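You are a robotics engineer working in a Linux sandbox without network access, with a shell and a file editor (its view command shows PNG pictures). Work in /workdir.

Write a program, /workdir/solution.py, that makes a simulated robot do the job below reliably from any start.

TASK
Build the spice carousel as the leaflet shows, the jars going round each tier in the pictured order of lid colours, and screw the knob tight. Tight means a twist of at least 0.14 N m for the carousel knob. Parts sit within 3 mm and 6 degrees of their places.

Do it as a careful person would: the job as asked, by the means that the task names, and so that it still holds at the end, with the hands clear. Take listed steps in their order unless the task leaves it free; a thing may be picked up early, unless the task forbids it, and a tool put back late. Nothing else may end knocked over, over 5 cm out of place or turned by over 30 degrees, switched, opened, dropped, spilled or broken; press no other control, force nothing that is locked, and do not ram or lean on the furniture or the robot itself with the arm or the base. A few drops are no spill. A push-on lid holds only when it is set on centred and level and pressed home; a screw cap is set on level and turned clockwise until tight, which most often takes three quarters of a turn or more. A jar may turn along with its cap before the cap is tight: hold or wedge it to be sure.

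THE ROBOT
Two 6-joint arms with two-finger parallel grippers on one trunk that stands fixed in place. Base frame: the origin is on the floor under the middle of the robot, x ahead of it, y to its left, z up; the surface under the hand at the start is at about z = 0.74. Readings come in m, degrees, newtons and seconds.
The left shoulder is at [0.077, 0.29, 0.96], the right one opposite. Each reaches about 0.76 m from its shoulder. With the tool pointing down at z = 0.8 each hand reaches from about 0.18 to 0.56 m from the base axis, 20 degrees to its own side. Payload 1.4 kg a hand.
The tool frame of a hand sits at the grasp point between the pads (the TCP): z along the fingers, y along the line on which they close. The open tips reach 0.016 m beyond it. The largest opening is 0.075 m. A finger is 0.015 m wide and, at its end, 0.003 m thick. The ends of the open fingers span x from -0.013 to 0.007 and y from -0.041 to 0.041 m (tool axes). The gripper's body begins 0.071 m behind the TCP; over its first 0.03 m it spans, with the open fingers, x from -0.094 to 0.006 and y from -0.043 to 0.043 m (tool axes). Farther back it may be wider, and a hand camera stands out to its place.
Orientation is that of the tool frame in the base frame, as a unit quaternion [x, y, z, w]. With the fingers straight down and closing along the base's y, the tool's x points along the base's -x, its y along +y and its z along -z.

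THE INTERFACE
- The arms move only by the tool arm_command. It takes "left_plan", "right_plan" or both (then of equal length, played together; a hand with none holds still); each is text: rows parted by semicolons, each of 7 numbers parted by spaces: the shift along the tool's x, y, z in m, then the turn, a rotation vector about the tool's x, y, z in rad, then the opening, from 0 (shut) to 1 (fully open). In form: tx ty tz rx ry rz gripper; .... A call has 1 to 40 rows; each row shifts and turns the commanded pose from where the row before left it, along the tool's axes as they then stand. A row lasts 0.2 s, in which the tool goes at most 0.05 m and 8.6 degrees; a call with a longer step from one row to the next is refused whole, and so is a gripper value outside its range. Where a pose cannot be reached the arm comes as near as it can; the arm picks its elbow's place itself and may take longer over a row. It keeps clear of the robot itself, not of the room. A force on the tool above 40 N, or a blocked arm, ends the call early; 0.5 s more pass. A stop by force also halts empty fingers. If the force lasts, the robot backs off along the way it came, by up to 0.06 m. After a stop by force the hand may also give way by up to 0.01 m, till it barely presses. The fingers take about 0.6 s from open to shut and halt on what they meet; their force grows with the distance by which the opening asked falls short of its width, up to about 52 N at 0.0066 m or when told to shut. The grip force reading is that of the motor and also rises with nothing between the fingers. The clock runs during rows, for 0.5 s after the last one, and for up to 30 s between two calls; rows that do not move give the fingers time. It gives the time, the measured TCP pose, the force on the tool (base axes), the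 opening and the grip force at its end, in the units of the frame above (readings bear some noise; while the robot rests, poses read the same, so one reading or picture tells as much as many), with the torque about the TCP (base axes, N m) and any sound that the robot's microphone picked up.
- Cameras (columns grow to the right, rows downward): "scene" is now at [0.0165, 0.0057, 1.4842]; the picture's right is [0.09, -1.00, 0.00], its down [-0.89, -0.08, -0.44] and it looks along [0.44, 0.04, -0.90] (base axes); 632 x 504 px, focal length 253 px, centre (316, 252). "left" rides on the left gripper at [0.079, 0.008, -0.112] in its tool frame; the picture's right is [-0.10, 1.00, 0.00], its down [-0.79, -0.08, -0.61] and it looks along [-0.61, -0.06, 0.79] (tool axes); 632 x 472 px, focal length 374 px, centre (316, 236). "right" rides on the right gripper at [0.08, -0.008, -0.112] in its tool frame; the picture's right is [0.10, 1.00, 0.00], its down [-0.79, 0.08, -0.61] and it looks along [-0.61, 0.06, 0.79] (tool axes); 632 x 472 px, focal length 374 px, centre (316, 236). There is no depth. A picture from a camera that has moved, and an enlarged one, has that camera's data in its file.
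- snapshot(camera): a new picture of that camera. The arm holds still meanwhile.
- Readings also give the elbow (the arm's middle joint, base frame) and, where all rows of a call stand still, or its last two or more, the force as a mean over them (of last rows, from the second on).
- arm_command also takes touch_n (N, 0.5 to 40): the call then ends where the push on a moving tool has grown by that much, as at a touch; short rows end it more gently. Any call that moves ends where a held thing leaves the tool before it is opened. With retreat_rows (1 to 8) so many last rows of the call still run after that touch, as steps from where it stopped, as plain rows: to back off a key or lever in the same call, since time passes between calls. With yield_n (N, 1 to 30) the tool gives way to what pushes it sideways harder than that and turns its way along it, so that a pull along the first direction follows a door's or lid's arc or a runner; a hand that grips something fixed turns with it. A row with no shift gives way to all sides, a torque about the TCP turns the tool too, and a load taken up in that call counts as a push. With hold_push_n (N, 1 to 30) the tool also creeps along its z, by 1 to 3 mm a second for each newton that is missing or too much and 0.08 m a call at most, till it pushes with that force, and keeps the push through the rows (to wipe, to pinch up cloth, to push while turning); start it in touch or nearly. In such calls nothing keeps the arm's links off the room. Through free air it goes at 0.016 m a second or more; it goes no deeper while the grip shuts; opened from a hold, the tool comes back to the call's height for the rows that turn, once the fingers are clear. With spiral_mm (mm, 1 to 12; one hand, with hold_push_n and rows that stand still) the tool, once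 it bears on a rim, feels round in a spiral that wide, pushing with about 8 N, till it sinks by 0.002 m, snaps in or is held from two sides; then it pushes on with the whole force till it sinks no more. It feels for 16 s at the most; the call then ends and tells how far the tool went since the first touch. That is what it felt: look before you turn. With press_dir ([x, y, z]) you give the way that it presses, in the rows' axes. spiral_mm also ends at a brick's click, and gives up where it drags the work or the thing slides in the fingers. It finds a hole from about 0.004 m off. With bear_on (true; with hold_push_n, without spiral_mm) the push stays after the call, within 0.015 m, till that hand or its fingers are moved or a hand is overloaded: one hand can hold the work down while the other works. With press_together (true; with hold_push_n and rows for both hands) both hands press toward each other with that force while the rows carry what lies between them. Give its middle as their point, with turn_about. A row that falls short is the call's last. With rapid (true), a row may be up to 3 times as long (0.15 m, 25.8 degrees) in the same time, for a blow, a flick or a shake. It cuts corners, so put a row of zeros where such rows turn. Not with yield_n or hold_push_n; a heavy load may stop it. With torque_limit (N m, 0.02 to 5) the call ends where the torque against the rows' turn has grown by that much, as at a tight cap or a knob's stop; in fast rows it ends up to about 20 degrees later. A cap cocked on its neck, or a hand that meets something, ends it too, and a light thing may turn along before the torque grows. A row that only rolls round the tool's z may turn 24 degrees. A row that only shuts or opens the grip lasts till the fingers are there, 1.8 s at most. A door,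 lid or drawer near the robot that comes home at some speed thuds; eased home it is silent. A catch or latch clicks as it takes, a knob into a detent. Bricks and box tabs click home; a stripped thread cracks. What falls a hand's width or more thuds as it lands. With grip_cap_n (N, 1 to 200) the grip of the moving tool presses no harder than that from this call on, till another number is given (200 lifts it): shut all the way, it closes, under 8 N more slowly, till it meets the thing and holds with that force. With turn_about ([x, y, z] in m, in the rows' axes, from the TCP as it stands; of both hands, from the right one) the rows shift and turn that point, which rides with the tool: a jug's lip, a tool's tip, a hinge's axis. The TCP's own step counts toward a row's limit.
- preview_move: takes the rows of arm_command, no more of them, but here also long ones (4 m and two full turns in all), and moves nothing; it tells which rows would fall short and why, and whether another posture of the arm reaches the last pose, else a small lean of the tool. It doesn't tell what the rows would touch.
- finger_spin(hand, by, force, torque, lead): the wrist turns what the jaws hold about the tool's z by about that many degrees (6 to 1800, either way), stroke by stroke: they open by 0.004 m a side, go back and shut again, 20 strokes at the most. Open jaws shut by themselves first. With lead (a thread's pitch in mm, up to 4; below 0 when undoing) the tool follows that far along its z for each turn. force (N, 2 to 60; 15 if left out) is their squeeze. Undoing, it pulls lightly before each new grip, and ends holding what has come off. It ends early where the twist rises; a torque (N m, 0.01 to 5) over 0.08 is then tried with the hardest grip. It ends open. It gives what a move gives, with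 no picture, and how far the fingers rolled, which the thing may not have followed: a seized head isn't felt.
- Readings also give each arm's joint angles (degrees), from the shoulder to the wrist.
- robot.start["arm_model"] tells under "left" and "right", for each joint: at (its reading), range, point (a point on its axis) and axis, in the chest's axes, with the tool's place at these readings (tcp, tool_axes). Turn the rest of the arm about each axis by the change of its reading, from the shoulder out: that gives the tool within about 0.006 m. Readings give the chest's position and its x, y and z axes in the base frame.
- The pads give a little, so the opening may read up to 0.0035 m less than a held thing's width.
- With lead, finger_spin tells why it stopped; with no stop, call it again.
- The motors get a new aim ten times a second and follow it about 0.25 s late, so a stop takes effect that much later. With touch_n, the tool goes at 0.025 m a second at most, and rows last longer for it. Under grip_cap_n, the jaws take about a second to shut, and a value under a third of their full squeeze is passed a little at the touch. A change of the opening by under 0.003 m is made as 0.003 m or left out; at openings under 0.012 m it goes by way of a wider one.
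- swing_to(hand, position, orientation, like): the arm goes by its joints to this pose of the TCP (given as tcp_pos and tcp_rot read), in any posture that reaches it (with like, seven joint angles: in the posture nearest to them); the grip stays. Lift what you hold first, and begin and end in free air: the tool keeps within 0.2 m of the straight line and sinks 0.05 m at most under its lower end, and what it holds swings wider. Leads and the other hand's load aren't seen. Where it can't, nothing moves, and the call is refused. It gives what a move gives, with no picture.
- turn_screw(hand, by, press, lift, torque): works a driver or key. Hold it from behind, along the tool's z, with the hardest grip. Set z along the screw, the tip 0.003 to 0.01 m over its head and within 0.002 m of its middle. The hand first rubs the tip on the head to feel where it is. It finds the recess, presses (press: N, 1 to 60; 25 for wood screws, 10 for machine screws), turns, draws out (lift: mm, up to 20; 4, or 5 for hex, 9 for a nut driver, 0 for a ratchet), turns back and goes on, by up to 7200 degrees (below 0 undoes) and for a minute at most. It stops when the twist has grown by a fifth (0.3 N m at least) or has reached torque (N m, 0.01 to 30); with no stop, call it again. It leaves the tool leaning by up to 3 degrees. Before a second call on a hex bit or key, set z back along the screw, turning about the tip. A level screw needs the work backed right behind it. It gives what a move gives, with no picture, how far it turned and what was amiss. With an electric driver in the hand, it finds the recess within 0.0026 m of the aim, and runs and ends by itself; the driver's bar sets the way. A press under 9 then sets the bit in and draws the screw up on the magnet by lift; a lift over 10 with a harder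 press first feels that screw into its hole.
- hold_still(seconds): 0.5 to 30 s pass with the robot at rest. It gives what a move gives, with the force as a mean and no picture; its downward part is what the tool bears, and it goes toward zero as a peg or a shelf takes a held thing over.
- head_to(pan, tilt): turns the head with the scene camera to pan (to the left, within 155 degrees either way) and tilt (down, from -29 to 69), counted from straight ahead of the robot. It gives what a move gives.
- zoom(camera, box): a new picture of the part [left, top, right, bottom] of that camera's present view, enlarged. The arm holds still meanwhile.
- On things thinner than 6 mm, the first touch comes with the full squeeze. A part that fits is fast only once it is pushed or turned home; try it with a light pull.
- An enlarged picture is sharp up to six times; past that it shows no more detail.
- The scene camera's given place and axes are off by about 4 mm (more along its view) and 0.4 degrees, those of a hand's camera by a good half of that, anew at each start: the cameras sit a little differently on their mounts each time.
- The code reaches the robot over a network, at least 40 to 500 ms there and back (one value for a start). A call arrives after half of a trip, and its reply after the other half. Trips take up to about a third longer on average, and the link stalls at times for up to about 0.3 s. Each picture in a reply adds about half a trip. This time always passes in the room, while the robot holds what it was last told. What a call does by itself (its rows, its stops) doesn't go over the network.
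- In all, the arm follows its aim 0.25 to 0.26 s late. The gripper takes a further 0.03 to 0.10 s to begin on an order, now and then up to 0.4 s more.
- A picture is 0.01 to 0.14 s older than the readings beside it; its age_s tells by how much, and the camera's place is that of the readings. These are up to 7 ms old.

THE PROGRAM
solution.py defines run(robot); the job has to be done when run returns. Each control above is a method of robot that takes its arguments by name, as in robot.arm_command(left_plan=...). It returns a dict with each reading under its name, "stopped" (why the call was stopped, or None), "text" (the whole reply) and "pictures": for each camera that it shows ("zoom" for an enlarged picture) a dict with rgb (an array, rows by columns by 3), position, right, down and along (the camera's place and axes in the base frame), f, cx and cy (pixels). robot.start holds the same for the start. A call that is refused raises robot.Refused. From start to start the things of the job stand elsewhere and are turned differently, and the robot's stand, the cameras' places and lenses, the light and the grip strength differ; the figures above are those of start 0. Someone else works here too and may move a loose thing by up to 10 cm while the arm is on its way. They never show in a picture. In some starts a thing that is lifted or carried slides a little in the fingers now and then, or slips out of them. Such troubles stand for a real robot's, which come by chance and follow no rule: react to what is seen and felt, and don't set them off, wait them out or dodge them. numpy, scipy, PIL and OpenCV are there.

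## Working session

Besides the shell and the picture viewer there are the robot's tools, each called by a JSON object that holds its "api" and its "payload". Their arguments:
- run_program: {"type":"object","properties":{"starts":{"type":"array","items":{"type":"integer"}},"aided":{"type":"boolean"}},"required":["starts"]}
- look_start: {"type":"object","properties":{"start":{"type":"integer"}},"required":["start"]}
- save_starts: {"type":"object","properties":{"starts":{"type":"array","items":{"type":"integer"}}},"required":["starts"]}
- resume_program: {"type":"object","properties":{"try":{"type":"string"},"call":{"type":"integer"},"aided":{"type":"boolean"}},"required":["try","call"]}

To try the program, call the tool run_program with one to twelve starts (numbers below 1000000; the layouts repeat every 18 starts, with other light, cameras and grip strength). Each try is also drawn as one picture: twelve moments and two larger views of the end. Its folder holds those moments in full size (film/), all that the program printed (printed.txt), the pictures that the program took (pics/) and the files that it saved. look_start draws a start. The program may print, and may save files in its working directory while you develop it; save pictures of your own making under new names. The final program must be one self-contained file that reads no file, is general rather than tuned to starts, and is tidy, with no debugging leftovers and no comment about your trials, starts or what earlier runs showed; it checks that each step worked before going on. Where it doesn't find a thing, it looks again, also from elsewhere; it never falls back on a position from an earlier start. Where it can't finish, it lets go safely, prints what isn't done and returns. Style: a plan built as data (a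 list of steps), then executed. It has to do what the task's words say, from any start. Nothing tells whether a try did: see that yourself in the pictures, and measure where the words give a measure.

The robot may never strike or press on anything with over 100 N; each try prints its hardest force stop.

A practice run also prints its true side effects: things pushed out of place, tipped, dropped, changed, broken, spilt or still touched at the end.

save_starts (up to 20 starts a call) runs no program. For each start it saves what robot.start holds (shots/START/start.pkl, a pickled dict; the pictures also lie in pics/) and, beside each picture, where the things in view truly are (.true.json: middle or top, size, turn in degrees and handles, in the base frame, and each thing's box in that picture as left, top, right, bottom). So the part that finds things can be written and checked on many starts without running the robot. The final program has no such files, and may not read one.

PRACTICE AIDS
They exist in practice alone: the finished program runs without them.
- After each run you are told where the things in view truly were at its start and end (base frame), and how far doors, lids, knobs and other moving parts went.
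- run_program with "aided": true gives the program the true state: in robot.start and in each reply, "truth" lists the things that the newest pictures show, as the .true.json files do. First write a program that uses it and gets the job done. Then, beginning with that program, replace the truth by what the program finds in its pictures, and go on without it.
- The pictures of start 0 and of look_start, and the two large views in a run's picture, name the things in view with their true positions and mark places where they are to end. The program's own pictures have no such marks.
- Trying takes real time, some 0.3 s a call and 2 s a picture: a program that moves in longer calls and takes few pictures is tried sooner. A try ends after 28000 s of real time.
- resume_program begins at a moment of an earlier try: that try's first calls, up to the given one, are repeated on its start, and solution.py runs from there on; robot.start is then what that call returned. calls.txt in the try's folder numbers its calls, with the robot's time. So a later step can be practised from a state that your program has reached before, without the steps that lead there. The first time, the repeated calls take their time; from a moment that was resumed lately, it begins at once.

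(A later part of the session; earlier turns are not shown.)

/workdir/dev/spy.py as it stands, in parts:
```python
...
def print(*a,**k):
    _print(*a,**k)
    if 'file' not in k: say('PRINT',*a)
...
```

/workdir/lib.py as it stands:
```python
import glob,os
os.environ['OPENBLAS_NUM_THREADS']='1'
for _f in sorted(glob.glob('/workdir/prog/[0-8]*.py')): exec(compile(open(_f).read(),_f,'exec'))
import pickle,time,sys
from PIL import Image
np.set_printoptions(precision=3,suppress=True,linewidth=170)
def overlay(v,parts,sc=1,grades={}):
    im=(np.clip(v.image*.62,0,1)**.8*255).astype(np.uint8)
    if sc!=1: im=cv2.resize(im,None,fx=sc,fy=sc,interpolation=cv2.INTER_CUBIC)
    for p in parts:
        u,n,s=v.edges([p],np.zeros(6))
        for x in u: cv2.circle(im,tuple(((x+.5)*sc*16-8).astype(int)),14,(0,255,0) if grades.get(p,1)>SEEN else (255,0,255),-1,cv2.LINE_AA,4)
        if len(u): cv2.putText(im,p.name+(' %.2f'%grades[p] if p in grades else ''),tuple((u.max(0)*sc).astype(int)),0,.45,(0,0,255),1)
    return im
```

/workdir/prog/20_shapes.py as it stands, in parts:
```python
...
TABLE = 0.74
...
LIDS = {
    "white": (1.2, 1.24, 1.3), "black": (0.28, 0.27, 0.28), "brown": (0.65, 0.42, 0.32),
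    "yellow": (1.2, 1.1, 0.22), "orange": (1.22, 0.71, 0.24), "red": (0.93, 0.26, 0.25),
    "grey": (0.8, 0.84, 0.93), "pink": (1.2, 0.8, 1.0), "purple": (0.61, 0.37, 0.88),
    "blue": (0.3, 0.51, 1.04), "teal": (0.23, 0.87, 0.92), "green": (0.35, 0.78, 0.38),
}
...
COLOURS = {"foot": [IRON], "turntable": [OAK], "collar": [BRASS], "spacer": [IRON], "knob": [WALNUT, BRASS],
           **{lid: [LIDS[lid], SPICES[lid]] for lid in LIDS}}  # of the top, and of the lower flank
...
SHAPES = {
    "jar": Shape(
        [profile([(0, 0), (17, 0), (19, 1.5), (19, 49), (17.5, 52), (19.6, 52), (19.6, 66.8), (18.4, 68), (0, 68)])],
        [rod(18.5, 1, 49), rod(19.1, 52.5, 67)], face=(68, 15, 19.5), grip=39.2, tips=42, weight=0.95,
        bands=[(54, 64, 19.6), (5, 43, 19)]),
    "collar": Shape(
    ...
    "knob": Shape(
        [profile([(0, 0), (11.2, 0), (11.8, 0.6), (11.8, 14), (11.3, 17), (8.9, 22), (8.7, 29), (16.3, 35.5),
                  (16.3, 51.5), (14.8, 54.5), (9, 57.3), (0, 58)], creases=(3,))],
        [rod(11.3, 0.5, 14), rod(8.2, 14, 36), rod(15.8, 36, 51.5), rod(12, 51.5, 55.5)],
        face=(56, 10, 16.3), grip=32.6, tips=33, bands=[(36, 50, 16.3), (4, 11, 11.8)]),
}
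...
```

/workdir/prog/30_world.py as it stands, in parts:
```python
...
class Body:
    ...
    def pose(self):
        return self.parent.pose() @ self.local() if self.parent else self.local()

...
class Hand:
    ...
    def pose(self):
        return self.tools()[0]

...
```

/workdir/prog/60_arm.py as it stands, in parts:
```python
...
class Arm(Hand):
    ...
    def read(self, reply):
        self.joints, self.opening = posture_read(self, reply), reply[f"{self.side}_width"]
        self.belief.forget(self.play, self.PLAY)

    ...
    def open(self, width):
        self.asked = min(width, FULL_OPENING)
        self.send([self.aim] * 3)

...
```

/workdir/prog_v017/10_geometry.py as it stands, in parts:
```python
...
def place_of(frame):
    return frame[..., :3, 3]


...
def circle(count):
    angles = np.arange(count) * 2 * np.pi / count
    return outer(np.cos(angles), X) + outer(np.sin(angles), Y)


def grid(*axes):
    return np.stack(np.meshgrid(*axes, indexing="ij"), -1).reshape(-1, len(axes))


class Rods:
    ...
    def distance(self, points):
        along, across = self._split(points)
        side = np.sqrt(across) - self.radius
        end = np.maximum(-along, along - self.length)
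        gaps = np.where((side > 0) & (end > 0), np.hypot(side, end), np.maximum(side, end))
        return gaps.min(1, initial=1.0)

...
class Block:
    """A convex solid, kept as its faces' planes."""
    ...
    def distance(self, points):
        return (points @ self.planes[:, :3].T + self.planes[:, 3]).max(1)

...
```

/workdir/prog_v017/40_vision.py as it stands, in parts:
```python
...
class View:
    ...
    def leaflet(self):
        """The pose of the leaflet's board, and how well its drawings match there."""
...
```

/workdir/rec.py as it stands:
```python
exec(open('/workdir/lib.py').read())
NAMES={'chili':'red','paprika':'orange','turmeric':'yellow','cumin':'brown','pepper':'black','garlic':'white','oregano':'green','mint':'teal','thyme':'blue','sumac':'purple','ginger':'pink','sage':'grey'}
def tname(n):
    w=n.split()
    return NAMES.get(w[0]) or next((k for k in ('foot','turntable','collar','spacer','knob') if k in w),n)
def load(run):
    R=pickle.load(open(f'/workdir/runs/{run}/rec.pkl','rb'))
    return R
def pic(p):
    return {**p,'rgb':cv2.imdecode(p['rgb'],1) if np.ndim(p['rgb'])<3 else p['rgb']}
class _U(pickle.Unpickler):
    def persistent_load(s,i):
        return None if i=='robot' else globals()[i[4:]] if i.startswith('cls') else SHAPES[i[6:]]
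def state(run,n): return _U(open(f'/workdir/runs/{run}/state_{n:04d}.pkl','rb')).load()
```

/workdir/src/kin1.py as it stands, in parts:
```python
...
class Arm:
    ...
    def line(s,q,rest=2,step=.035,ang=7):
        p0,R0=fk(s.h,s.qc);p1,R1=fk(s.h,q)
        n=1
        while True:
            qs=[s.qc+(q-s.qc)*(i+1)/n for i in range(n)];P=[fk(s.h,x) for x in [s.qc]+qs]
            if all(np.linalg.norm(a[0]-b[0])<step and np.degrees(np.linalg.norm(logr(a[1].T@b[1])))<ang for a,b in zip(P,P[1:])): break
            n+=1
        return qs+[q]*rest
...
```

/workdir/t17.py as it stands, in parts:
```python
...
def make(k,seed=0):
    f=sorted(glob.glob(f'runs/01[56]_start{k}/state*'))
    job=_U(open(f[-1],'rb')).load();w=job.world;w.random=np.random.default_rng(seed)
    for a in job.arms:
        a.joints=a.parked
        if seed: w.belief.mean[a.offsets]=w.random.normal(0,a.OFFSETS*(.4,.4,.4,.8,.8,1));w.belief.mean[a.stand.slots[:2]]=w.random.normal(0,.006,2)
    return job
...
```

View /workdir/pics/k.png

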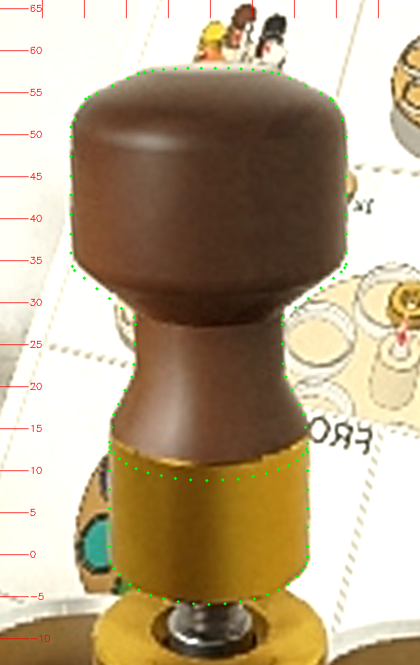

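{"api": "resume_program", "payload": {"try": "runs/020_start5", "call": 232, "aided": true}}

```text
start 5: the program ran to its end; ended at 729 s after 68 calls; force stops 0; side effects: none; picture: runs/021_start5/film.png
truly, at the start (base frame, m): carousel foot middle [0.416, 0.042, 0.834], turned -94.0 degrees; jar turntable middle [0.43, 0.39, 0.76], turned -90.0 degrees; brass collar middle [0.269, 0.121, 0.746], turned -101.0 degrees; jar turntable middle [0.398, -0.421, 0.76], turned 146.0 degrees; brass collar middle [0.376, 0.177, 0.746], turned 70.0 degrees; spacer tube middle [0.27, 0.302, 0.765], turned -108.0 degrees; chili jar middle [0.294, 0.387, 0.774], turned -166.0 degrees; paprika jar middle [0.521, -0.116, 0.774], turned -142.0 degrees; turmeric jar middle [0.416, -0.11, 0.774], turned -176.0 degrees; cumin jar middle [0.511, -0.199, 0.774], turned 129.0 degrees; pepper jar middle [0.578, -0.308, 0.774], turned 95.0 degrees; garlic jar middle [0.588, 0.237, 0.774], turned 60.0 degrees; oregano jar middle [0.259, -0.214, 0.774], turned -27.0 degrees; mint jar middle [0.453, 0.206, 0.774], turned -1.0 degrees; thyme jar middle [0.261, 0.047, 0.774], turned -10.0 degrees; sumac jar middle [0.286, 0.244, 0.774], turned -11.0 degrees
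truly, at the end (base frame, m): brass collar middle [0.417, 0.042, 0.906], turned -41.0 degrees; jar turntable middle [0.417, 0.042, 0.88], turned -150.0 degrees; paprika jar middle [0.521, -0.116, 0.774], turned -142.0 degrees; garlic jar middle [0.588, 0.237, 0.774], turned 60.0 degrees; mint jar middle [0.453, 0.206, 0.774], turned -1.0 degrees; ginger jar middle [0.585, 0.343, 0.774], turned -78.0 degrees; carousel knob middle [0.416, 0.042, 0.942], turned 70.0 degrees; leaflet middle [0.733, -0.044, 0.873], turned -93.0 degrees
calls 300 t 729.3 cpu 2
```

```bash
cd /workdir; sed -i 's/(11.8, 0.6), (11.8, 14), (11.3, 17), (8.9, 22)/(11.8, 0.6), (11.8, 16), (8.9, 22.5)/; s/rod(11.3, 0.5, 14), rod(8.2, 14, 36)/rod(11.3, 0.5, 15.5), rod(8.2, 15.5, 36)/; s/(4, 11, 11.8)/(3, 13, 11.8)/' prog/20_shapes.py; grep -n "TELL\|STOP\|torque_limit" runs/021_start5/dev.txt | sed "s/('able[^)]*)//g" | cut -c1-420 | tail -24; grep -A12 "STOP" runs/021_start5/dev.txt | head -30 | cut -c1-400
```

```text
18:TELL stroke 2  ('lar', [0.417, 0.042, 0.906], -41.0, 0)  ('knob', [0.416, 0.042, 0.945], -166.0, 0) head -98.0 z 965.7
23:#249 591.1s arm_command {'left_plan': 29, 'torque_limit': 0.2} F[-4.6, 0.3, -1.0] T[-0.06, -0.19, 0.06] w31.5 g28 
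25:TELL stroke 3  ('lar', [0.417, 0.042, 0.906], -41.0, 0)  ('knob', [0.416, 0.042, 0.945], 74.0, 0) head -98.0 z 964.8
30:#254 608.6s arm_command {'left_plan': 29, 'torque_limit': 0.2} F[0.6, -1.3, 0.6] T[0.02, 0.0, 0.05] w31.5 g28 
32:TELL stroke 4  ('lar', [0.417, 0.042, 0.906], -41.0, 0)  ('knob', [0.416, 0.042, 0.944], -47.0, 0) head -98.1 z 965.0
37:#259 626.0s arm_command {'left_plan': 29, 'torque_limit': 0.2} F[-2.1, 1.0, -0.2] T[0.03, -0.05, 0.04] w31.5 g29 
39:TELL stroke 5  ('lar', [0.417, 0.042, 0.906], -41.0, 0)  ('knob', [0.416, 0.042, 0.944], -167.0, 0) head -97.9 z 964.1
44:#264 644.2s arm_command {'left_plan': 29, 'torque_limit': 0.2} F[-1.6, -0.2, 0.4] T[-0.08, -0.25, 0.02] w31.5 g29 
46:TELL stroke 6  ('lar', [0.417, 0.042, 0.906], -41.0, 0)  ('knob', [0.416, 0.042, 0.943], 73.0, 0) head -98.1 z 963.4
51:#269 661.8s arm_command {'left_plan': 29, 'torque_limit': 0.2} F[-0.4, 0.9, -0.1] T[0.01, -0.09, 0.05] w31.5 g28 
53:TELL stroke 7  ('lar', [0.417, 0.042, 0.906], -41.0, 0)  ('knob', [0.416, 0.042, 0.943], -47.0, 0) head -98.1 z 963.3
58:#274 679.8s arm_command {'left_plan': 29, 'torque_limit': 0.2} F[-2.9, 0.8, 0.5] T[-0.02, -0.05, 0.03] w31.5 g29 
60:TELL stroke 8  ('lar', [0.417, 0.042, 0.906], -41.0, 0)  ('knob', [0.416, 0.042, 0.943], -167.0, 0) head -97.8 z 962.4
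65:#279 698.8s arm_command {'left_plan': 29, 'torque_limit': 0.2} F[4.5, -2.6, 3.5] T[0.04, 0.01, 0.17] w31.5 g28 
67:TELL stroke 9  ('lar', [0.417, 0.042, 0.906], -41.0, 0)  ('knob', [0.416, 0.042, 0.942], 75.0, 0) head -97.0 z 961.7
72:#284 710.0s arm_command {'left_plan': 29, 'torque_limit': 0.2} F[-1.5, 2.9, 0.1] T[0.01, -0.01, -0.29] w31.8 g28 {'stopped': 'stopped in row 4 (left hand): the torque grew by the amount asked; the commanded pose is now the measured one', 'stopped in row 4 (left hand)': 'the torque grew by the amount asked; the commanded pose is now the measured one'}
74:STOP the left arm was stopped: stopped in row 4 (left hand): the torque grew by the amount asked; the commanded pose is now the measured one time_s: 710.0
96:TELL stroke 10  ('lar', [0.417, 0.042, 0.906], -41.0, 0)  ('knob', [0.416, 0.042, 0.942], 70.0, 0) head 16.8 z 961.7
102:#290 717.6s arm_command {'left_plan': 29, 'torque_limit': 0.2} F[-1.4, 1.5, 1.0] T[0.04, -0.04, -0.12] w31.5 g28 {'stopped': 'stopped in row 4 (left hand): the torque grew by the amount asked; the commanded pose is now the measured one', 'stopped in row 4 (left hand)': 'the torque grew by the amount asked; the commanded pose is now the measured one'}
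104:STOP the left arm was stopped: stopped in row 4 (left hand): the torque grew by the amount asked; the commanded pose is now the measured one time_s: 717.6
126:TELL stroke 11  ('lar', [0.417, 0.042, 0.906], -41.0, 0)  ('knob', [0.416, 0.042, 0.942], 70.0, 0) head 20.2 z 962.1
131:#296 725.2s arm_command {'left_plan': 29, 'torque_limit': 0.2} F[-1.5, 1.8, 0.4] T[0.0, -0.04, -0.05] w31.5 g29 {'stopped': 'stopped in row 4 (left hand): the torque grew by the amount asked; the commanded pose is now the measured one', 'stopped in row 4 (left hand)': 'the torque grew by the amount asked; the commanded pose is now the measured one'}
133:STOP the left arm was stopped: stopped in row 4 (left hand): the torque grew by the amount asked; the commanded pose is now the measured one time_s: 725.2
155:TELL stroke 12  ('lar', [0.417, 0.042, 0.906], -41.0, 0)  ('knob', [0.416, 0.042, 0.942], 70.0, 0) head 21.1 z 962.2
STOP the left arm was stopped: stopped in row 4 (left hand): the torque grew by the amount asked; the commanded pose is now the measured one time_s: 710.0
left_tcp_pos: [0.4144, 0.0334, 0.9661]
left_tcp_rot: [-0.12, 0.973, 0.022, 0.195]
left_wrist_force: [-1.5, 2.9, 0.1]
left_torque: [0.01, -0.01, -0.29]
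left_width: 0.0318
left_finger_force: 27.6
left_joint angles: [39.3, 31.8, 0.0, 66.5, 67.5, 107.8, 51.1]
left_elbow: [0.1827, 0.1989, 1.1841]
right_tcp_pos: [0.1242, -0.4993, 1.0368]
right_tcp_rot: [0.587, 0.806, -0.041, 0.059]
right_wrist_force: [-0.1, -0.3, -0.1]
right_torque: [0.02, 0.0, -0.01]
--
STOP the left arm was stopped: stopped in row 4 (left hand): the torque grew by the amount asked; the commanded pose is now the measured one time_s: 717.6
left_tcp_pos: [0.4116, 0.0324, 0.9666]
left_tcp_rot: [-0.148, 0.97, 0.021, 0.191]
left_wrist_force: [-1.4, 1.5, 1.0]
left_torque: [0.04, -0.04, -0.12]
left_width: 0.0315
left_finger_force: 28.4
left_joint angles: [39.5, 31.7, 0.0, 66.5, 68.4, 107.9, 54.7]
left_elbow: [0.182, 0.199, 1.1851]
right_tcp_pos: [0.1242, -0.4993, 1.0368]
right_tcp_rot: [0.587, 0.806, -0.041, 0.059]
right_wrist_force: [0.4, 0.5, 0.3]
right_torque: [0.01, 0.05, 0.0]
--
STOP the left arm was stopped: stopped in row 4 (left hand): the torque grew by the amount asked; the commanded pose is now the measured one time_s: 725.2
left_tcp_pos: [0.4118, 0.0321, 0.9667]
```

```bash
cd /workdir; cat > t43.py <<'EOF'
exec(open('rec.py').read())
L={}
for k in range(18):
    f=sorted(glob.glob(f'runs/01[56]_start{k}/state*')) or sorted(glob.glob(f'runs/01[234]_start{k}/state*'))[:1]
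    if not f: print('none',k);continue
    job=_U(open(f[-1],'rb')).load();w=job.world
    L[k]=dict(parts=[(p.name,p.pose()) for p in w.parts],leaflet=w.leaflet[0].planes)
    if any(p.parent for p in w.parts): print(k,'has parents')
pickle.dump(L,open('layouts.pkl','wb'))
ims=[]
for k,l in L.items():
    s=330;im=np.full((int(.72*s),int(1.3*s),3),235,np.uint8);px=lambda p:(int((.65-p[1])*s),int((.84-p[0])*s))
    g=grid(np.arange(.13,.84,.004),np.arange(-.64,.64,.004),(TABLE+.002,))
    for p in g[(Block(l['leaflet']).distance(g)<0)|(g[:,0]<.164)]: cv2.circle(im,px(p),1,(170,170,170),-1)
    for n,T in l['parts']:
        sh=SHAPES['jar' if n in LIDS else n];c=tuple(int(min(255,190*x)) for x in COLOURS[n][0])
        if n=='knob': cv2.line(im,px(place_of(T)),px(place_of(T)+.045*T[:3,2]),(200,150,0),5);cv2.circle(im,px(place_of(T)+.045*T[:3,2]),6,c,-1)
        else: cv2.circle(im,px(place_of(T)),int(sh.radius*s),c,-1)
    cv2.putText(im,str(k),(3,15),0,.5,(0,0,0));ims.append(np.pad(im,((1,1),(1,1),(0,0))))
while len(ims)%4: ims.append(0*ims[0])
Image.fromarray(np.vstack([np.hstack(ims[i:i+4]) for i in range(0,len(ims),4)])).save('pics/l.png')
EOF
python3 t43.py
```

```text
(no output)
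```

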